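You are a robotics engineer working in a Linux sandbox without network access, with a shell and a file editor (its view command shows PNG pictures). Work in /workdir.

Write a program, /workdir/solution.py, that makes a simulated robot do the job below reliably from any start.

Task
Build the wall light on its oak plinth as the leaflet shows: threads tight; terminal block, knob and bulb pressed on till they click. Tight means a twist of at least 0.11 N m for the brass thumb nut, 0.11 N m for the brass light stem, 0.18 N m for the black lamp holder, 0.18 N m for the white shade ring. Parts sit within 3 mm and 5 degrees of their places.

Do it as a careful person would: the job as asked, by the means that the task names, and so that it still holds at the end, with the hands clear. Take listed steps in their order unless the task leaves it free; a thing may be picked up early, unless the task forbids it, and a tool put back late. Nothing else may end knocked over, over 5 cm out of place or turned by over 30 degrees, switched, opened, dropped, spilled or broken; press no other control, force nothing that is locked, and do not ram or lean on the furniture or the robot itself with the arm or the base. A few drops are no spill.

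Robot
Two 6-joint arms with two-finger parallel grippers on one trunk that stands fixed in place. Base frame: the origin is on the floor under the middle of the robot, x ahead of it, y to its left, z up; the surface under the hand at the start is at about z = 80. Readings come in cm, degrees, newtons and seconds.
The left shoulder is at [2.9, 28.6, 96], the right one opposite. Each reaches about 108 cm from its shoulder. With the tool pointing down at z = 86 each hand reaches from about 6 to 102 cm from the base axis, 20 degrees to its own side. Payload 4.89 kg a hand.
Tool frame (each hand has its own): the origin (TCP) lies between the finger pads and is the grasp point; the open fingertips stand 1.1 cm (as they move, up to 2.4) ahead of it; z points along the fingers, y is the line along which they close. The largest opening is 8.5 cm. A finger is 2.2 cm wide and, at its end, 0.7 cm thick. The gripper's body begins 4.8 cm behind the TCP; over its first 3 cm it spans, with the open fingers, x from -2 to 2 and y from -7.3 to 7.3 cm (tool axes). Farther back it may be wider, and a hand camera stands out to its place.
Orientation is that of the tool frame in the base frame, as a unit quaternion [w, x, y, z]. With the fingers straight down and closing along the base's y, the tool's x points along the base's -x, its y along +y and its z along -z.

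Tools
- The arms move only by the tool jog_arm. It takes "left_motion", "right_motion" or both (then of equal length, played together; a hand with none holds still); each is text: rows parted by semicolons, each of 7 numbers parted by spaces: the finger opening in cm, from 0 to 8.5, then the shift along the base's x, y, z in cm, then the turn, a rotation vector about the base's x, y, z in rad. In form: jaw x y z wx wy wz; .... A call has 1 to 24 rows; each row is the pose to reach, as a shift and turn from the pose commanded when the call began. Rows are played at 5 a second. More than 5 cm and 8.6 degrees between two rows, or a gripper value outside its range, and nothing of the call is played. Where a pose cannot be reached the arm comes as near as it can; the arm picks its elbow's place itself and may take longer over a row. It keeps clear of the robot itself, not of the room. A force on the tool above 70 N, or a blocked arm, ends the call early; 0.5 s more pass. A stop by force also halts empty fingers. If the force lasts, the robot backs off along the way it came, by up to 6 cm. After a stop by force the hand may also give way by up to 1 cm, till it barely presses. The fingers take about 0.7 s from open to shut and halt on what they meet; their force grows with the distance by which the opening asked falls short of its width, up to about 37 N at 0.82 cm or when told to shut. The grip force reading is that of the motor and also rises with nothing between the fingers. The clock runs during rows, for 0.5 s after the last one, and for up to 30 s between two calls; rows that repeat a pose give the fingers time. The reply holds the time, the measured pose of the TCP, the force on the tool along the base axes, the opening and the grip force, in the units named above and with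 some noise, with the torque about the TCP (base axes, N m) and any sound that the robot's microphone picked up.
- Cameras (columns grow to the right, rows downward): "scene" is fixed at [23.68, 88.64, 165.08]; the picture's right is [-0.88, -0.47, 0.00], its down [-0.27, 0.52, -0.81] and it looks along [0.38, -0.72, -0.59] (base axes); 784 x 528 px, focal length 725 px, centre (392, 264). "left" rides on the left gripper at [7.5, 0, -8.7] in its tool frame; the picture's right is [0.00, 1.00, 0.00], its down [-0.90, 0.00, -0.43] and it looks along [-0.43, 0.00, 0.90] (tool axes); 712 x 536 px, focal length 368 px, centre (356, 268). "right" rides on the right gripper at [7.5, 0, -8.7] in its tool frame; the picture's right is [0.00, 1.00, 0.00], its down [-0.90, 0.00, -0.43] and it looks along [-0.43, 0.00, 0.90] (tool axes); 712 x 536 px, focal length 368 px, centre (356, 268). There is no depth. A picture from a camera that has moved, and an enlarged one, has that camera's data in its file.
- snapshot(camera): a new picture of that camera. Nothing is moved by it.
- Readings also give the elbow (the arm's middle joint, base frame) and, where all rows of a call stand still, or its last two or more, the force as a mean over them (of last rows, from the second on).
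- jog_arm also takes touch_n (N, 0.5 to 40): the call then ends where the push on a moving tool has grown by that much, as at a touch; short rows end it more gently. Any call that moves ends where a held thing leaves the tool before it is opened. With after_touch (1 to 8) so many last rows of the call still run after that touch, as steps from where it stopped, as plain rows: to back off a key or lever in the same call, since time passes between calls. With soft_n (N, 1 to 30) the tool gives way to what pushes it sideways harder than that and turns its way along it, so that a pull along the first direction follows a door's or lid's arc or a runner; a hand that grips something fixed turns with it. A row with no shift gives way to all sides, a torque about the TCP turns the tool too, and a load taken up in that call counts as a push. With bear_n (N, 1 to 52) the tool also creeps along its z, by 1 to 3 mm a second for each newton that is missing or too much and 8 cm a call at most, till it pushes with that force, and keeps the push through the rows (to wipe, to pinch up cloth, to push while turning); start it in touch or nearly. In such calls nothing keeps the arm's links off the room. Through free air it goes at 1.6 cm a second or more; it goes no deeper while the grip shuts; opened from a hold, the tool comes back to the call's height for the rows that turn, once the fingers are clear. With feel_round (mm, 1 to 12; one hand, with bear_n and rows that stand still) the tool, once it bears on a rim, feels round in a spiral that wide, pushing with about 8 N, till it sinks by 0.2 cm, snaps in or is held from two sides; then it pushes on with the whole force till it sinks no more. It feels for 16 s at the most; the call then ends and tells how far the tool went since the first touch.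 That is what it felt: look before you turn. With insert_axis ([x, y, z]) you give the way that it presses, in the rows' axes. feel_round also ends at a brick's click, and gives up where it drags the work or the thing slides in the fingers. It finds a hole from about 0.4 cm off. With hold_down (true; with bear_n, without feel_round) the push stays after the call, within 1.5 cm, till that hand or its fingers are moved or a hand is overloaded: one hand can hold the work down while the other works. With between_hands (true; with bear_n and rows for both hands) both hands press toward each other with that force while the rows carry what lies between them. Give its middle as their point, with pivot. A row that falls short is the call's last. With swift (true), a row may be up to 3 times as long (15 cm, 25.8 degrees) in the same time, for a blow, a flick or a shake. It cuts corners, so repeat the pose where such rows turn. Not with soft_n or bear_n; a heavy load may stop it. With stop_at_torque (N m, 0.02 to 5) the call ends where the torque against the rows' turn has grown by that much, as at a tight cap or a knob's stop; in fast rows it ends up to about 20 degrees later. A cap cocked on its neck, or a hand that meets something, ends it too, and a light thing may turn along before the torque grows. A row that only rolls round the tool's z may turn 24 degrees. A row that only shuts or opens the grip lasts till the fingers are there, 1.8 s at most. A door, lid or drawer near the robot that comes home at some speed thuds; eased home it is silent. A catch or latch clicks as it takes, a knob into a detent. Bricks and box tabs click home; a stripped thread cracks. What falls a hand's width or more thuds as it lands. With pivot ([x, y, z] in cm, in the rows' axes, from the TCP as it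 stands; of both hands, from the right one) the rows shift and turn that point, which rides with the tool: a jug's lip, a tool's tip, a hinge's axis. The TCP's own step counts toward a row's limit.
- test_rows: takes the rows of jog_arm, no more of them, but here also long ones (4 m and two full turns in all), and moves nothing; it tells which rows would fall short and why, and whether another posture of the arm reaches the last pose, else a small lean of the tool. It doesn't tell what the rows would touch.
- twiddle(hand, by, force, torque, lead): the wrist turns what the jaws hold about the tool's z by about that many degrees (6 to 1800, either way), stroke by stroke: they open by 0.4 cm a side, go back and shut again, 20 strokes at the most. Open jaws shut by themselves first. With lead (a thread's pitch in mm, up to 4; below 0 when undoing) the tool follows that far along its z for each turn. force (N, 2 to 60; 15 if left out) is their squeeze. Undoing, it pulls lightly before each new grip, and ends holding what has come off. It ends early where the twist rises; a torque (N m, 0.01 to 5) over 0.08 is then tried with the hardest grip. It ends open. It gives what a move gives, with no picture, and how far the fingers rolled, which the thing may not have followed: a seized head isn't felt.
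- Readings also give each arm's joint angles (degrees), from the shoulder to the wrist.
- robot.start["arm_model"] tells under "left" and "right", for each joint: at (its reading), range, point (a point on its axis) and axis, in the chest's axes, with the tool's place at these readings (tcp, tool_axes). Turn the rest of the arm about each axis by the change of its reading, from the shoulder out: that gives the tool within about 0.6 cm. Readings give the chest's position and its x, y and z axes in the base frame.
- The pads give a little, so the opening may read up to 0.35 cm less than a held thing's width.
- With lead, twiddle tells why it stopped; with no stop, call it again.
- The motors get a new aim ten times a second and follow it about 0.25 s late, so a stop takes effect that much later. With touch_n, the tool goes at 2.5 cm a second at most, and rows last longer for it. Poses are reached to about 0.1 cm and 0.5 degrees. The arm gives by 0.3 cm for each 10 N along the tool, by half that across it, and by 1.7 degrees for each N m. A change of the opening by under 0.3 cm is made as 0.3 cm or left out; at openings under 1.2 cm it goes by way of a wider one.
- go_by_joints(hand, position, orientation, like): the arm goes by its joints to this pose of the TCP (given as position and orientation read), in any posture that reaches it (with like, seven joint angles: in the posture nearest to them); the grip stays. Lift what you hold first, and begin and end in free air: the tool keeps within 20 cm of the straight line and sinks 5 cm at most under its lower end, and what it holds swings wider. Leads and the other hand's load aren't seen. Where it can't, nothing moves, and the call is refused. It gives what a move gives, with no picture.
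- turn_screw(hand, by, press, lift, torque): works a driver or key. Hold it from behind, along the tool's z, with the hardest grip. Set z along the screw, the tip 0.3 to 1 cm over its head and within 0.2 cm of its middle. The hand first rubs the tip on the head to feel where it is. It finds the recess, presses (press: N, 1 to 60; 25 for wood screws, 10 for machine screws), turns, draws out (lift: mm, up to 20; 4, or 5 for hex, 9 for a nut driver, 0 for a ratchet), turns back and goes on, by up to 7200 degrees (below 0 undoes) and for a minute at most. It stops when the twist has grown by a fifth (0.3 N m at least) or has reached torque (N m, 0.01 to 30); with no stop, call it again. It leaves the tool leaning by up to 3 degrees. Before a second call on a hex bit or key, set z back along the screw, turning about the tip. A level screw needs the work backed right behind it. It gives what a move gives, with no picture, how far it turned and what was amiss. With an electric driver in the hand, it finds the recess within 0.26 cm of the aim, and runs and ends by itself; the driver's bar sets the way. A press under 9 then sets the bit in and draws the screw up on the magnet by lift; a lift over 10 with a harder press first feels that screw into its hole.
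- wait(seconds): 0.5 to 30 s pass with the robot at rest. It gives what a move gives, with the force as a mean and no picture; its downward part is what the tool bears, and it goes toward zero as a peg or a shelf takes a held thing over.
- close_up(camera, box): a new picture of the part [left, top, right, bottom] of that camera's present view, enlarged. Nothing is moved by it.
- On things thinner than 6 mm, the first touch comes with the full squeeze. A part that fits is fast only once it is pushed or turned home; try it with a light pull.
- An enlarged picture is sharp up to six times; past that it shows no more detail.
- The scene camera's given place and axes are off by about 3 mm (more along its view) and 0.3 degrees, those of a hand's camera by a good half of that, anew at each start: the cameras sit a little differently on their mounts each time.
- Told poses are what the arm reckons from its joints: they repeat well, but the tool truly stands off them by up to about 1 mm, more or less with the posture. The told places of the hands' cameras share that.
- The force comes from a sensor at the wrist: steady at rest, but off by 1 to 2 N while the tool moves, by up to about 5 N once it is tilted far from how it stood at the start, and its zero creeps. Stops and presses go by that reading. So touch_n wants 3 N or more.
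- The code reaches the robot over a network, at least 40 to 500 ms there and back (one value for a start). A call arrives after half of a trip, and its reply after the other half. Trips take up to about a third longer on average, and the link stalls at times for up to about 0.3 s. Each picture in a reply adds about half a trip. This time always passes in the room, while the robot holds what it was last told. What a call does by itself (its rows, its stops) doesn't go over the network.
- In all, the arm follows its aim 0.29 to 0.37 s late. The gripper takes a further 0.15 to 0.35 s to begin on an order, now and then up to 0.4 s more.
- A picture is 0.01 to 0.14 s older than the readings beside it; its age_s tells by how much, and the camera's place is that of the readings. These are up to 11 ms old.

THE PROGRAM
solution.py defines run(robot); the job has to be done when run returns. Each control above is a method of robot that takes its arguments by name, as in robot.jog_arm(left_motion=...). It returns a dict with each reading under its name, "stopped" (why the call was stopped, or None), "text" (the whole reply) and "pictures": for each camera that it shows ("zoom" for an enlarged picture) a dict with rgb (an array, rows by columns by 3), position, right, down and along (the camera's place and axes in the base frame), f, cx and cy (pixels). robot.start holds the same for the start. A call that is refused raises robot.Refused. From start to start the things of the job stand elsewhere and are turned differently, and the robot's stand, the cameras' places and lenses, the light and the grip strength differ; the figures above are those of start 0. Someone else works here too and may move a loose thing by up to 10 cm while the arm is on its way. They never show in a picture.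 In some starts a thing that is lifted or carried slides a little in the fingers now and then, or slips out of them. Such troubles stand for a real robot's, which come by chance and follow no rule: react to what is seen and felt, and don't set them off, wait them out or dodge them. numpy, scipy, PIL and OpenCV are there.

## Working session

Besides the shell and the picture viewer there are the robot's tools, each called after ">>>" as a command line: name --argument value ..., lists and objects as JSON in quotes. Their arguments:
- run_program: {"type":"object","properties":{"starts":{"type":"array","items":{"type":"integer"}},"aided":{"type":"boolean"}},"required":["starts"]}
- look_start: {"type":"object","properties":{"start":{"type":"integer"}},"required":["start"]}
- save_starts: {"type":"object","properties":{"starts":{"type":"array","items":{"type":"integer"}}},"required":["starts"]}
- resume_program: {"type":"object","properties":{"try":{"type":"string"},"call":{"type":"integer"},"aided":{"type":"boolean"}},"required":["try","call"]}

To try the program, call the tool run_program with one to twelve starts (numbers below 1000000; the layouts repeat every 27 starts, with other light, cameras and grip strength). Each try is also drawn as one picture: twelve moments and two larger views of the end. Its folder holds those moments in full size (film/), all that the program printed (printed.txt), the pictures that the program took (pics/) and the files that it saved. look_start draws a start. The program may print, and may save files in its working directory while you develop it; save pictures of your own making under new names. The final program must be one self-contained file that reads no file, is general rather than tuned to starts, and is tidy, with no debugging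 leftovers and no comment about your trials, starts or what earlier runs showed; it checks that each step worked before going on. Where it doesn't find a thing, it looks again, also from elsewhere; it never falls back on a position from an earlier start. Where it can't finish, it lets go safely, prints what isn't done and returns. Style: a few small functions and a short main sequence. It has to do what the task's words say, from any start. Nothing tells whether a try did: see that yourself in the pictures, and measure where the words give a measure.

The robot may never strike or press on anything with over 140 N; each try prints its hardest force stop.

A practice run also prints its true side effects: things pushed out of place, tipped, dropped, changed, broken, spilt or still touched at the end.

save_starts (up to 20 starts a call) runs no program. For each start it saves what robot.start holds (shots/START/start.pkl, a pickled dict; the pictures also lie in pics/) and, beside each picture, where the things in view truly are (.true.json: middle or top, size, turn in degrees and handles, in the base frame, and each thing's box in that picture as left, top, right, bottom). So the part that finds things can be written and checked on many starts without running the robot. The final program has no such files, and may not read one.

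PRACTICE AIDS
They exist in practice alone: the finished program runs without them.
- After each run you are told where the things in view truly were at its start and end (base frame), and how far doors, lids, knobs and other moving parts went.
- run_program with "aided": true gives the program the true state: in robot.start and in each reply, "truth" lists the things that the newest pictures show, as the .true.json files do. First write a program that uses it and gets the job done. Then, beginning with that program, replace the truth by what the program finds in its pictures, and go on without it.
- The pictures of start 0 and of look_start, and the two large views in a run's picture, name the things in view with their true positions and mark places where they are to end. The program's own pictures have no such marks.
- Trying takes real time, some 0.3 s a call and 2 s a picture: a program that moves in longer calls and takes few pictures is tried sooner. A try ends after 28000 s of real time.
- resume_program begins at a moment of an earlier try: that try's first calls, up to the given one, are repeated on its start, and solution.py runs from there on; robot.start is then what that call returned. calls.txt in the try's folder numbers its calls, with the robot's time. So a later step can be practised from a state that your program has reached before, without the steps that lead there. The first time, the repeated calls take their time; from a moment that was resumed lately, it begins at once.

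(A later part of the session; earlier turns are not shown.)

```bash
cd /workdir; ls; ls dev; wc -l dev/p*.py; cat dev/build.py; cat dev/tail.py
```

```text
dev
lay.py
pics
runs
shots
solution.py
start0
__pycache__
base.py
build.py
dbg.py
ex.py
fix1.pkl
ld.py
meas.py
mont.py
mount1.pkl
old
p1_geometry.py
p2_shapes.py
p3_vision.py
p4_hand.py
p5_find.py
p6_bench.py
p7_handle.py
p8_fit.py
plinths.json
rec.py
sv.py
t1.py
t_bias.py
t_bias2.py
t_cal.py
t_cand.py
t_cloud.py
t_col.py
t_dist.py
t_fing.py
t_fing2.py
t_fing3.py
t_fix.py
t_geo.py
t_geo2.py
t_geo3.py
t_geo4.py
t_id.py
t_model.py
t_ortho.py
t_plan.py
t_plan2.py
t_scene.py
tail.py
tune.py
tune2.py
tw.py
   71 dev/p1_geometry.py
  181 dev/p2_shapes.py
  161 dev/p3_vision.py
  162 dev/p4_hand.py
   78 dev/p5_find.py
  185 dev/p6_bench.py
  166 dev/p7_handle.py
  187 dev/p8_fit.py
 1191 total
import sys,re,glob
src=''
for f in sorted(glob.glob('/workdir/dev/p[0-9]_*.py')):
    t=re.sub(r'^from p\d_\w+ import \*\n','',open(f).read(),flags=re.M)
    src+=('\n\n' if src else '')+t
if len(sys.argv)>1:
    src+='\n\n'+open('/workdir/dev/tail.py').read()
    for extra in sys.argv[2:]: src+='\n\n'+open('/workdir/dev/'+extra).read()
open('/workdir/solution.py','w').write(src);compile(src,'solution.py','exec');print(src.count('\n'),'lines')
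# ================================================================ development logging
import pickle, time, traceback, os


class Rec:
    def __init__(s, robot):
        s._r, s.start, s.Refused, s.n, s.clock, s.t0 = robot, robot.start, robot.Refused, 0, 0, time.time()
        s.f = open('log.txt', 'w')

    def __getattr__(s, name):
        f = getattr(s._r, name)

        def call(**k):
            t = time.time(); rep = f(**k); s.n += 1; s.clock = rep.get('clock', s.clock)
            for side in ('left', 'right'):
                if side + '_motion' in k:
                    rows = k[side + '_motion'].split(';'); o = {a: b for a, b in k.items() if 'motion' not in a}
                    w, *q = rep[side + '_orientation']; R = Rotation.from_quat([*q, w]).as_matrix()
                    extra = ' '.join(l for l in rep['text'].split('\n') if not any(l.startswith(p) for p in ('clock', 'left_', 'right_', 'chest')))
                    s.f.write('  #%d t%.0f (%.0fs) %s n%d [%s] %s -> p%s tilt%.1f j6 %.0f gap%.2f g%.0f F%s M%s %s %s\n' % (
                        s.n, s.clock, time.time() - t, side[0], len(rows), ' '.join('%.2f' % float(v) for v in rows[-1].split()), o or '', rep[side + '_position'], angle(R[:, 2], -Z),
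                        rep[side + '_joint angles'][-1], rep[side + '_finger_gap'], rep[side + '_grasp_force'], rep[side + '_wrist_force'], rep[side + '_moment'], rep['stopped'] or '', extra[:300]))
            s.f.flush()
            return rep
        return call


G = dict(rec=None, depth=0, k=0, bench=None)


def say(*a):
    r = G['rec']; line = '#%d t%.0f r%.0f ' % (r.n, r.clock, time.time() - r.t0) + ' '.join(str(x) for x in a)
    r.f.write(line + '\n'); r.f.flush()


def fmt(T):
    return 'p%s tilt %.1f dir %.0f yaw %.1f' % (T[:3, 3].round(2), angle(T[:3, 2], Z), heading(T[:3, 2]), heading(T[:3, 0]))


def shape_name(shape):
    return next((n for n, s in SHAPES.items() if s is shape), None)


def overlay(v, shape, frames, text, size=420):
    im = (255 * (v.rgb[:, :, ::-1] / 255.) ** .75).astype(np.uint8).copy(); px = []
    for T in frames:
        p = v.edges(shape, T)[0]; px.append(v.project(p[v.shows(p)])[0])
    a = v.project(carry(frames[-1], corners(shape)))[0]
    a = np.clip(a, -100, 800); c = (a.min(0) + a.max(0)) / 2; h = np.ptp(a, axis=0).max() * .6 + 4; s = size / (2 * h); o = c - h
    im = cv2.warpAffine(im, np.array([[s, 0, -o[0] * s], [0, s, -o[1] * s]]), (size, size), flags=cv2.INTER_CUBIC)
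    for k, q in enumerate(px):
        for x, y in (q - o) * s:
            cv2.circle(im, (int(round(x * 16)), int(round(y * 16))), 16, (255, 0, 255) if k == len(px) - 1 else (255, 255, 0), -1, cv2.LINE_AA, 4)
    cv2.putText(im, text, (4, 18), 0, .55, (0, 0, 0), 3); cv2.putText(im, text, (4, 18), 0, .55, (0, 255, 255), 1)
    return im


def pack(v):
    return v.rgb, v.camera, v.f, v.centre, [(shape_name(s) or float(s.solids[1].high[1] * -2 + 0.1), T) for s, T in v.screens]


def dump(tag, views, shape, match, args):
    name = shape_name(shape) or 'pads'; G['k'] += 1; os.makedirs('ov', exist_ok=True)
    stem = 'ov/%03d_%04d_%s_%s' % (G['k'], G['rec'].n, tag, name)
    cv2.imwrite(stem + '.jpg', np.hstack([overlay(v, shape, [match.pose], '%d %s %s %.2f' % (G['rec'].n, tag, name, match.score)) for v in views[:2]]))
    pickle.dump(([pack(v) for v in views], name, args, tuple(match)), open(stem + '.pkl', 'wb'))
    return stem


def wrap_fit(f):
    def g(views, shape, guess, *a, **k):
        m = f(views, shape, guess, *a, **k)
        if not G['depth']:
            import sys
            tag = sys._getframe(1).f_code.co_name
            tag = sys._getframe(2).f_code.co_name if tag.startswith('<') else tag
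            dump(tag, views, shape, m, (guess, a, k))
            say('fit', G['k'], tag, shape_name(shape), 'score %.2f len %.1f' % m[1:], fmt(m.pose), 'moved', (m.pose[:3, 3] - guess[:3, 3]).round(2), '%.1f deg' % apart(guess, m.pose)[1])
        return m
    return g


def wrap_identify(f):
    def g(views, name, *a, **k):
        G['depth'] += 1
        try: m = f(views, name, *a, **k)
        finally: G['depth'] -= 1
        if views[0].f > 400 or not k:
            dump('identify', views, SHAPES[name], m, (a, k)); say('identify', G['k'], name, 'score %.2f len %.1f' % m[1:], fmt(m.pose), 'mid', carry(m.pose, SHAPES[name].middle).round(2))
        return m
    return g


def wrap_log(f):
    def g(*a, **k):
        b = next((x for x in a if isinstance(x, Bench)), None)
        if b is not None: G['bench'] = b
        say('>', f.__name__, *[x.side if isinstance(x, Hand) else x for x in a if isinstance(x, (Hand, str))])
        if f.__name__ == 'complete': save_state(b)
        if f.__name__ == 'note_scene': pickle.dump([pack(v) for v in a[1]], open('survey%d.pkl' % G['rec'].n, 'wb'))
        if f.__name__ == 'note_part' and len(a[2]) == 2: pickle.dump([pack(v) for v in a[2]], open('again%d.pkl' % G['rec'].n, 'wb'))
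        try: r = f(*a, **k)
        except Mishap as e:
            say('!', f.__name__, e); raise
        if f.__name__ == 'note_scene':
            say('lamp', fmt(b.lamp), 'clutter', len(b.clutter))
            for l, T in b.loose.items(): say('  ', l, fmt(T), 'mid', carry(T, SHAPES[kind(l)].middle).round(1))
        if f.__name__ == 'best_grasp': say('grasp', r[0].side, 'incline', r[1].incline, 'width', r[1].width, 'shallow', r[1].shallow, 'open', r[2], 'direct', r[3])
        if f.__name__ in ('lower', 'press', 'tighten'):
            h = next(x for x in a if isinstance(x, Hand)); say('<', f.__name__, r, 'height %.2f' % height_over(G['bench'], h), 'off', (inv(G['bench'].place(h.held)) @ h.part())[:2, 3].round(2))
        return r
    return g


def save_state(b):
    pickle.dump((b.lamp, b.built, b.loose, b.clutter, b.misses, [h.mount for h in b.hands]), open('state%04d.pkl' % G['rec'].n, 'wb'))


fit, identify = wrap_fit(fit), wrap_identify(identify)
for _n in 'complete survey note_scene find_again examine best_grasp pick set_down aim_at_place lower press screw tighten let_go verify free_hands'.split():
    globals()[_n] = wrap_log(globals()[_n])
_run = run


def run(robot):
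    G['rec'] = Rec(robot)
    try: _run(G['rec'])
    except Exception:
        say(traceback.format_exc()); print(traceback.format_exc()[-1500:])
    say('end')
```

```bash
cd /workdir; cat dev/p1*.py dev/p2*.py dev/p3*.py
```

```text
"""Builds the wall light on its oak plinth.

Lengths are in cm and angles in degrees. A pose is a 4 x 4 matrix; a part's own frame has
its origin in the middle of its foot and z along its axis.
"""
import contextlib
import functools
import itertools
from collections import namedtuple

import cv2
import numpy as np
from scipy import ndimage
from scipy.linalg import block_diag
from scipy.spatial import cKDTree
from scipy.spatial.transform import Rotation

TABLE = 80.0


class Mishap(Exception):
    """Something went wrong that a new attempt may mend."""


# ---------------------------------------------------------------- poses

X, Y, Z = np.eye(3)


def unit(v):
    return v / np.maximum(np.linalg.norm(v, axis=-1, keepdims=True), 1e-9)


def pose(place=(0, 0, 0), axes=np.eye(3)):
    out = np.eye(4)
    out[:3, :3], out[:3, 3] = axes, place
    return out


def turn(axis, degrees):
    return pose(axes=Rotation.from_rotvec(np.multiply(axis, np.radians(degrees))).as_matrix())


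def inv(frame):
    return np.linalg.inv(frame)


def carry(frame, points):
    return np.asarray(points, float) @ frame[:3, :3].T + frame[:3, 3]


def shifted(frame, by):
    return pose(by) @ frame


def turned(frame, about, axis, degrees):
    return pose(about) @ turn(axis, degrees) @ shifted(frame, -about)


def angle(a, b):
    return np.degrees(np.arccos(np.clip(unit(a) @ unit(b), -1, 1)))


def heading(v):
    return np.degrees(np.arctan2(v[1], v[0]))


def apart(a, b):
    """The distance and the angle between two poses."""
    miss = inv(a) @ b
    return np.linalg.norm(miss[:3, 3]), np.degrees(np.arccos(np.clip(np.trace(miss) / 2 - 1, -1, 1)))
from p1_geometry import *
# ---------------------------------------------------------------- shapes


def line_points(a, b):
    """Points along an edge, and the piece of it that each stands for."""
    count = int(np.clip(np.linalg.norm(b - a) / 0.12, 2, 30))
    return a + (np.arange(count)[:, None] + 0.5) / count * (b - a), np.tile((b - a) / count, (count, 1))


def circle_points(centre, radius, normal=Z):
    count = int(np.clip(2 * np.pi * radius / 0.12, 16, 90))
    t = np.linspace(0, 2 * np.pi, count, endpoint=False)[:, None]
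    u = unit(np.cross(normal, X if abs(normal[0]) < 0.9 else Y))
    v = np.cross(normal, u)
    return centre + radius * (np.cos(t) * u + np.sin(t) * v), (np.cos(t) * v - np.sin(t) * u) * 2 * np.pi * radius / count


class Turned:
    """A solid of revolution; its (radius, height) outline runs from the foot's middle to the top's."""

    def __init__(self, outline, at=(0, 0, 0)):
        self.outline, self.at = np.array(outline, float), np.array(at, float)
        radius, height = self.outline.max(0)
        self.low, self.high = self.at - [radius, radius, 0], self.at + [radius, radius, height]
        self.section = np.zeros((int(radius * 50) + 3, int(height * 50) + 3), np.uint8)
        cv2.fillPoly(self.section, [np.round(self.outline[:, ::-1] * 50 + [1, 0]).astype(np.int32)], 1)
        self.section = cv2.erode(self.section, np.ones((3, 3), np.uint8))
        self.rims = [circle_points(self.at + z * Z, r) for r, z in self.outline if r > 0]
        self.skin = np.vstack([circle_points(self.at + z * Z, r)[0][::2] for a, b in zip(self.outline, self.outline[1:])
                               for r, z in np.linspace(a, b, 2 + int(np.linalg.norm(b - a) / 0.4))])

    def holds(self, points):
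        p = points - self.at
        r = np.minimum(np.hypot(p[..., 0], p[..., 1]) * 50 + 0.5, self.section.shape[0] - 1)
        z = np.clip(p[..., 2] * 50 + 1.5, 0, self.section.shape[1] - 1)
        return self.section[r.astype(int), z.astype(int)] > 0

    def edges(self, eye):
        found, eye = list(self.rims), eye - self.at
        for (r0, z0), (r1, z1) in zip(self.outline, self.outline[1:]):
            if z1 - z0 > 0.15:
                cos = (r0 + (r1 - r0) / (z1 - z0) * (eye[2] - z0)) / max(np.hypot(*eye[:2]), 1e-6)
                for side in (-1, 1) if abs(cos) < 1 else ():
                    t = np.arctan2(eye[1], eye[0]) + side * np.arccos(cos)
                    out = np.array([np.cos(t), np.sin(t), 0])
                    found.append(line_points(self.at + r0 * out + z0 * Z, self.at + r1 * out + z1 * Z))
        return found


class Ball(Turned):
    def __init__(self, radius, centre):
        t = np.linspace(0, np.pi, 19)
        super().__init__(radius * np.column_stack([np.sin(t), 1 - np.cos(t)]), centre - radius * Z)
        self.radius, self.centre = radius, centre

    def edges(self, eye):
        sine, normal = self.radius / np.linalg.norm(eye - self.centre), unit(eye - self.centre)
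        return [circle_points(self.centre + self.radius * sine * normal, self.radius * np.sqrt(1 - sine ** 2), normal)]


class Box:
    def __init__(self, size, at):
        self.low, self.high = np.subtract(at, np.multiply(size, [0.5, 0.5, 0])), np.add(at, np.multiply(size, [0.5, 0.5, 1]))
        self.lines = [line_points(a, b) for a, b in itertools.combinations(corners(self), 2) if np.count_nonzero(a - b) == 1]

    @property
    def skin(self):
        grid = np.stack(np.meshgrid(*[np.linspace(a, b, 2 + int((b - a) / 0.4)) for a, b in zip(self.low, self.high)]), -1)
        return grid[~self.holds(grid)]

    def holds(self, points):
        return ((points > self.low + 0.02) & (points < self.high - 0.02)).all(-1)

    def edges(self, eye):
        return self.lines


class Marks:
    """Straight edges that hide nothing."""

    def __init__(self, ends):
        ends = np.array(ends, float)
        self.low, self.high, self.lines = ends.min((0, 1)), ends.max((0, 1)), [line_points(a, b) for a, b in ends]

    def holds(self, points):
        return np.zeros(points.shape[:-1], bool)

    def edges(self, eye):
        return self.lines


class Shape:
    """A rigid group of solids."""

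    def __init__(self, *solids):
        self.solids = solids
        self.low, self.high = np.min([s.low for s in solids], 0), np.max([s.high for s in solids], 0)
        self.middle, self.size = (self.low + self.high) / 2, np.linalg.norm(self.high - self.low) / 2

    def skin(self):
        return np.vstack([solid.skin for solid in self.solids])

    def hides(self, points, eye):
        """Which of the points this shape screens from the eye."""
        hidden, rays = np.zeros(len(points), bool), unit(eye - points) + 1e-9
        for solid in self.solids:
            a, b = (solid.low - points) / rays, (solid.high - points) / rays
            near, far = np.maximum(np.minimum(a, b).max(1), 0.03), np.maximum(a, b).min(1)
            test = np.flatnonzero((far > near) & ~hidden)
            steps = near[test, None] + (far - near)[test, None] * np.linspace(0.01, 0.99, 48)
            hidden[test] = solid.holds(points[test, None] + steps[..., None] * rays[test, None]).any(1)
        return hidden

    def edges(self, eye):
        """Points on the edges and outlines that the eye sees, and the pieces that they stand for."""
        points, pieces = map(np.vstack, zip(*[e for solid in self.solids for e in solid.edges(eye)]))
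        seen = ~self.hides(points, eye)
        return points[seen], pieces[seen]


def corners(shape, margin=0.0):
    return np.array(list(itertools.product(*zip(shape.low - margin, shape.high + margin))))


# ---------------------------------------------------------------- the kit

STUD, DIMMER, PLINTH_TOP = 3.6, -8.73, 3.1
SIGNS = list(itertools.product((-1, 1), repeat=2))
STUDS = [Turned([(0, 0), (0.25, 0), (0.25, 3.68), (0.15, 3.78), (0, 3.78)], (x, 0, 0)) for x in (-STUD, STUD)]
SHAPES = dict(
    block=Shape(Box((2.96, 1.8, 1.22), (0, 0, 0)), *[Box((0.64, 1.4, 0.18), (x, 0, 1.25)) for x in (-0.9, 0, 0.9)]),
    rose=Shape(Turned([(0, 0), (5.5, 0), (5.5, 2.28), (5.2, 2.6), (1.2, 2.6), (1.2, 3.97), (0.48, 3.97), (0.48, 4.75), (0.4, 5), (0, 5)]),
               *[Turned([(0, 0), (0.32, 0), (0, 0.01)], (x, 0, 2.6)) for x in (-STUD, STUD)]),
    nut=Shape(Turned([(0, 1.2), (0.27, 1.2), (0.27, 0), (0.8, 0), (0.8, 1.4), (0.5, 1.7), (0, 1.7)])),
    knob=Shape(Turned([(0, 1.2), (0.32, 1.2), (0.32, 0), (1.4, 0), (1.4, 1.5), (1.2, 1.7), (0, 1.7)])),
    stem=Shape(Turned([(0, 1.1), (0.53, 1.1), (0.53, 0.1), (0.63, 0), (0.9, 0), (0.9, 5.48), (0.42, 5.48), (0.42, 6.7), (0, 6.7)])),
    cup=Shape(Turned([(0.55, 0), (2.2, 0.2), (2.2, 1.3), (2.09, 1.3), (2.09, 0.3), (0.55, 0.18)])),
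    holder=Shape(Turned([(0, 1.1), (0.53, 1.1), (0.53, 0), (1.4, 0), (1.4, 2.2), (2, 2.2), (2, 2.5), (1.4, 2.5), (1.4, 4.2),
                         (1.25, 4.5), (0.91, 4.5), (0.8, 4.37), (0.8, 3.3), (0, 3.3)])),
    shade=Shape(Turned([(1.47, 0), (7.02, 1.38), (7.2, 3), (7.06, 3), (6.9, 1.47), (1.47, 0.08)])),
    ring=Shape(Turned([(1.45, 0), (2.1, 0), (2.1, 1.1), (2, 1.2), (1.45, 1.2)])),
    bulb=Shape(Turned([(0, 0), (0.7, 0), (0.7, 1.2), (1.1, 1.2), (1.1, 2.2), (0, 2.2)]), Ball(2.25, 4.15 * Z)),
    bracket=Shape(Box((8.8, 2.6, 0.15), (0, 0, 0)), *STUDS, *[Box((0.16, 1.8, 0.6), (x, 0, 0.15)) for x in (-1.66, 1.66)],
                  *[Box((1.0, 0.16, 0.45), (0, y, 0.15)) for y in (-1.06, 1.06)]),
    shaft=Shape(Turned([(0, 0), (0.88, 0), (0.88, 0.3), (0.3, 0.3), (0.3, 1.4), (0.2, 1.5), (0, 1.5)])),
    plinth=Shape(Box((18, 13, 2.2), (-2.5, 0, -2.2)), Box((8.8, 2.6, 0.15), (0, 0, 0)),
                 *[Box((1, 4, 0.9), (9.6 * a - 2.5, 5.6 * b, -2.2)) for a, b in SIGNS],
                 *[Box((3, 1, 0.9), (7.6 * a - 2.5, 7.1 * b, -2.2)) for a, b in SIGNS]),
    board=Shape(Box((62, 28, 0.9), (-2.5, 0, -3.1)), Box((3, 3, 1.1), (-22.7, 9.45, -2.2)), Box((1, 1, 1.1), (24.55, 3.5, -2.2))),
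)

# The lamp's frame lies on the plinth's top under the stem, with x pointing away from the dimmer.
PLACES = dict(board=(0, 0, 0), plinth=(0, 0, 0), bracket=(0, 0, 0), shaft=(DIMMER, 0, 0), block=(0, 0, 0.15), rose=(0, 0, 0),
              nut1=(STUD, 0, 2.6), nut2=(-STUD, 0, 2.6), knob=(DIMMER, 0, 0.35), stem=(0, 0, 4.0), cup=(0, 0, 9.5),
              holder=(0, 0, 9.7), shade=(0, 0, 12.2), ring=(0, 0, 12.35), bulb=(0, 0, 12.95))
STEPS = "block", "rose", "nut1", "nut2", "knob", "stem", "cup", "holder", "shade", "ring", "bulb"

# width: between the fingers; tips: the fingertips' height over the foot in a grip from above;
# sides: their possible heights in a grip from the side, and depth: how far they then reach past the axis;
# base: what the part goes on; entry, rest: the foot's height over its place where it meets the base, and where it stops unforced.
Part = namedtuple("Part", "width tips sides depth base entry rest clicks pitch torque", defaults=(False, 0, 0))
PARTS = dict(
    block=Part(1.8, 0.6, (1.15, 0.3), 0.4, "bracket", 0.6, 0.15, clicks=True),
    rose=Part(2.4, 2.8, (), 0, "bracket", 3.8, 0),
    nut=Part(1.6, 0.6, (1.25, 0.4), 0.2, "rose", 1.2, 0.45, pitch=0.08, torque=0.11),
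    knob=Part(2.8, 0.5, (1.25, 0.4), 0.5, "shaft", 1.15, 0.15, clicks=True),
    stem=Part(1.8, 2.8, (4.3, 3.1, 1.8), 0.3, "rose", 1.0, 0.35, pitch=0.1, torque=0.11),
    cup=Part(4.4, 0.35, (1.1, 0.3), 0.5, "stem", 1.2, 0),
    holder=Part(2.8, 2.8, (3.8, 0.9), 0.4, "stem", 1.0, 0.4, pitch=0.1, torque=0.18),
    shade=Part(0.5, 1.7, (), 0, "holder", 2.0, 0),
    ring=Part(4.2, 0.35, (1.1, 0.1), 0.5, "holder", 1.85, 0.6, pitch=0.2, torque=0.18),
    bulb=Part(4.5, 3.0, (4.15,), 1.1, "holder", 1.25, 0.15, clicks=True),
)
KEYED = "block", "rose", "bracket", "plinth"
RIM_FLARE = 6.5


def kind(label):
    return label.rstrip("12")
from p2_shapes import *
# ---------------------------------------------------------------- fitting shapes to pictures

Match = namedtuple("Match", "pose score length")


class View:
    """A picture, its camera's pose, and the shapes (with their poses) that may stand in the way."""

    def __init__(self, rgb, camera, f, centre, screens=()):
        self.rgb, self.camera, self.f, self.centre, self.screens = rgb, camera, f, np.asarray(centre), list(screens)
        self.eye, self.blurred = camera[:3, 3], {}

    def behind(self, screens):
        """The same view with more things in the way."""
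        view = View(self.rgb, self.camera, self.f, self.centre, self.screens + screens)
        view.blurred = self.blurred
        return view

    def project(self, points):
        local = (points - self.eye) @ self.camera[:3, :3]
        depth = np.maximum(local[..., 2], 1e-3)
        return self.centre + self.f * local[..., :2] / depth[..., None], depth

    def shows(self, points):
        pixels, depth = self.project(points)
        seen = (depth > 1) & (pixels > 2).all(-1) & (pixels < np.subtract(self.rgb.shape[1::-1], 3)).all(-1)
        for shape, frame in self.screens:
            seen[seen] = ~shape.hides(carry(inv(frame), points[seen]), carry(inv(frame), self.eye))
        return seen

    def edges(self, shape, frame):
        points, pieces = shape.edges(carry(inv(frame), self.eye))
        return carry(frame, points), pieces @ frame[:3, :3].T

    def sample(self, pixels, blur):
        """Brightness, redness and yellowness, on a log scale, at the pixels."""
        level = max(0, int(round(2 * np.log2(max(blur, 0.1) / 0.8))))
        if level not in self.blurred:
            r, g, b = np.log(cv2.GaussianBlur(self.rgb.astype(np.float32), (0, 0), 0.8 * 2 ** (level / 2)) + 20).transpose(2, 0, 1)
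            self.blurred[level] = np.dstack([(r + g + b) / 3, r - g, (r + g) / 2 - b])
        return cv2.remap(self.blurred[level], pixels.astype(np.float32), None, cv2.INTER_LINEAR, borderMode=cv2.BORDER_REPLICATE)


def edge_offsets(view, shape, frame, reach):
    """For each seen edge point: how it moves with the pose, the picture's edges nearby, their strengths, and its length."""
    points, pieces = view.edges(shape, frame)
    seen = view.shows(points)
    if seen.sum() < 8:
        return np.zeros((0, 6)), np.zeros((0, 4)), np.zeros((0, 4)), np.zeros((0, 1))
    points, pieces = points[seen], pieces[seen]
    pixels, depth = view.project(points)
    across = np.cross(pieces, unit(points - view.eye))
    length, across = np.linalg.norm(across, axis=1, keepdims=True), unit(across)
    way = unit((view.project(points + 0.1 * pieces)[0] - pixels)[:, ::-1] * [1, -1])
    scale = ((view.project(points + 0.01 * across)[0] - pixels) * way).sum(1) / 0.01
    step = max(reach / 12, 0.7 * np.median(depth) / view.f)
    offsets = np.arange(-14, 15) * step
    strip = view.sample(pixels[:, None] + (way * scale[:, None])[:, None] * offsets[:, None], 0.7 * step * np.median(abs(scale)))
    slope = np.linalg.norm(strip[:, 2:] - strip[:, :-2], axis=2)
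    left, mid, right = slope[:, :-2], slope[:, 1:-1], slope[:, 2:]
    peaks = np.where((mid >= left) & (mid > right), mid, 0)
    places = offsets[2:-2] + step * np.clip(0.5 * (left - right) / np.minimum(left - 2 * mid + right, -1e-6), -0.5, 0.5)
    best = np.argsort(-peaks, axis=1)[:, :4]
    peaks, places = np.take_along_axis(peaks, best, 1), np.take_along_axis(places, best, 1)
    growth = np.hstack([across, np.cross(points - carry(frame, shape.middle), across)])
    return growth, places, peaks ** 2 / (peaks ** 2 + 0.06 ** 2) * (0.6 + 0.4 * peaks / (peaks[:, :1] + 1e-6)), length


def fit(views, shape, guess, play, reach=0.5, finest=0.1, wobble=0.02):
    """The shape's pose near the guess, the share of its edges that the views confirm, and the length of those edges.

    The rows of play are the independent ways (shift in cm, turn in rad) by which the guess may be off;
    wobble is how far each camera may stand from its told place.
    """
    count, rng = len(play), np.random.default_rng(0)
    frame, drift = guess, np.zeros(count + 3 * len(views))
    for stage, reach in enumerate(np.geomspace(reach, finest, 1 + int(np.ceil(np.log(reach / finest) / np.log(2.2))))):
        found = [edge_offsets(v, shape, shifted(frame, wobble * d), reach) for v, d in zip(views, drift[count:].reshape(-1, 3))]
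        growth, places, strength, length = map(np.vstack, zip(*found))
        if len(growth) < 20:
            return Match(guess, 0.0, 0.0)
        growth = np.hstack([growth @ play.T, wobble * block_diag(*[f[0][:, :3] for f in found])])
        steps = rng.normal(size=(24 if stage == 0 else 8, len(drift))) * np.minimum(1, 0.4 * reach / (abs(growth).max(0) + 1e-9))
        steps[0], steps[:, count:] = 0, 0
        for width in np.geomspace(reach / 3.5, reach / 6, 6):
            miss = places - (steps @ growth.T)[..., None]
            match = strength * length / length.sum() * np.exp(-0.5 * (miss / width) ** 2)
            weight, pull = match.max(2), (match * miss).sum(2) / (match.sum(2) + 1e-12)
            stiffness = width ** 2 / 60
            normal = (growth.T * weight[:, None]) @ growth + stiffness * np.eye(len(drift))
            steps += np.linalg.solve(normal, ((weight * pull) @ growth - stiffness * (drift + steps))[..., None])[..., 0]
        best = np.argmax(weight.sum(1) - ((drift + steps) ** 2).sum(1) / 120)
        drift += steps[best]
        move, middle = steps[best, :count] @ play, carry(frame, shape.middle)
        frame = shifted(turned(frame, middle, move[3:], np.degrees(1)), move[:3])
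    return Match(frame, weight[best].sum(), length.sum())


def freedom(shift, degrees, axes=np.eye(3), lever=np.zeros(3)):
    """The play for fit: shifts along, and turns about, the three axes; the lever leads from the pivot to the shape's middle."""
    shifts, turns = axes.T * np.reshape(shift, (-1, 1)), axes.T * np.radians(np.reshape(degrees, (-1, 1)))
    rows = np.block([[shifts, np.zeros((3, 3))], [np.cross(turns, lever), turns]])
    return rows[rows.any(1)]


def edge_field(view, middle, step, half):
    """Edge strength in eight directions on a square of cells, step cm wide, and a function that tells a point's cell."""
    centre, depth = view.project(middle)
    cell = step * view.f / depth
    down, right = np.gradient(view.sample(centre + cell * np.mgrid[-half:half + 1, -half:half + 1].T, 0.6 * cell), axis=(0, 1))
    slopes = np.array([np.linalg.norm(np.cos(t) * down - np.sin(t) * right, axis=2) for t in np.arange(8) * np.pi / 8], np.float32)
    crisp = np.maximum(slopes - np.roll(slopes, 4, 0), 0) ** 2
    return crisp / (crisp + 0.035 ** 2), lambda points: (view.project(points)[0] - centre) / cell


def search(views, shape, attitudes, middle, span):
    """The shape in each attitude at its best place around the middle, the best first."""
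    step = max(shape.size / 22, 0.07)
    shifts = np.mgrid[-span:span:step, -span:span:step, -span:span:2 * step].reshape(3, -1).T
    roam, rim, fields, found = int(2 * span / step), int(1.7 * shape.size / step), [], []
    for view in views:
        field, cells = edge_field(view, middle, step, roam + rim)
        windows = np.lib.stride_tricks.sliding_window_view(field, (2 * roam + 1,) * 2, (1, 2))
        fields.append((view, windows, cells, np.clip(cells(middle + shifts) + roam, 0, 2 * roam).round().astype(int).T))
    for attitude in attitudes:
        frame, total, length = pose(middle) @ attitude @ pose(-shape.middle), 0, 1
        for view, windows, cells, (column, row) in fields:
            points, pieces = (a[::2] for a in view.edges(shape, frame))
            way = cells(points + pieces) - cells(points)
            x, y = np.clip(cells(points) + rim, 0, 2 * rim).round().astype(int).T
            lengths, directions = np.linalg.norm(way, axis=1), np.round(np.arctan2(way[:, 1], way[:, 0]) * 8 / np.pi).astype(int) % 8
            total = total + np.tensordot(lengths.astype(np.float32), windows[directions, y, x], 1)[row, column]
            length += lengths.sum()
        total = total * (carry(frame, shape.skin)[:, 2].min() + shifts[:, 2] > TABLE - 0.5)
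        found.append(Match(shifted(frame, shifts[total.argmax()]), total.max() / length, length))
    return [match.pose for match in sorted(found, key=merit, reverse=True)]


def merit(match):
    """Ranks rival poses: well confirmed edges count, and so does explaining more of them."""
    return (match.score - 0.15) * match.length ** 0.4


def attitudes(name, tilts):
    """Ways in which a thing may be turned as it rests."""
    spins = dict(plinth=range(0, 360, 8), rose=range(0, 180, 8), block=range(0, 180, 15)).get(name, [0])
    return [turn(Z, way) @ turn(Y, tilt) @ turn(Z, spin) for tilt in tilts for spin in (spins if tilt != 90 else {0, 90} & {*spins})
            for way in np.linspace(0, 360, max(1, round(24 * np.sin(np.radians(tilt)))), endpoint=False)]


def identify(views, name, middle, span, tilts, rivals=5, finest=0.1, wobble=0.02):
    """The best pose of a thing that lies within span of the middle, tilted about as much as one of the tilts."""
    shape, tried = SHAPES[name], []
    axes = [0, 2] if name in KEYED else [2]
    for frame in search(views, shape, attitudes(name, tilts), middle, span):
        if len(tried) < rivals and all(max(angle(frame[:3, k], other[:3, k]) for k in axes) > 22 for other in tried):
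            tried.append(frame)
    swing = 8 * (len(tilts) > 1)
    return max((fit(views, shape, frame, freedom(0.4, (swing, swing, 8 * (name in KEYED)), frame[:3, :3]),
                    max(shape.size / 7, 2.5 * finest), finest, wobble) for frame in tried), key=merit)
```

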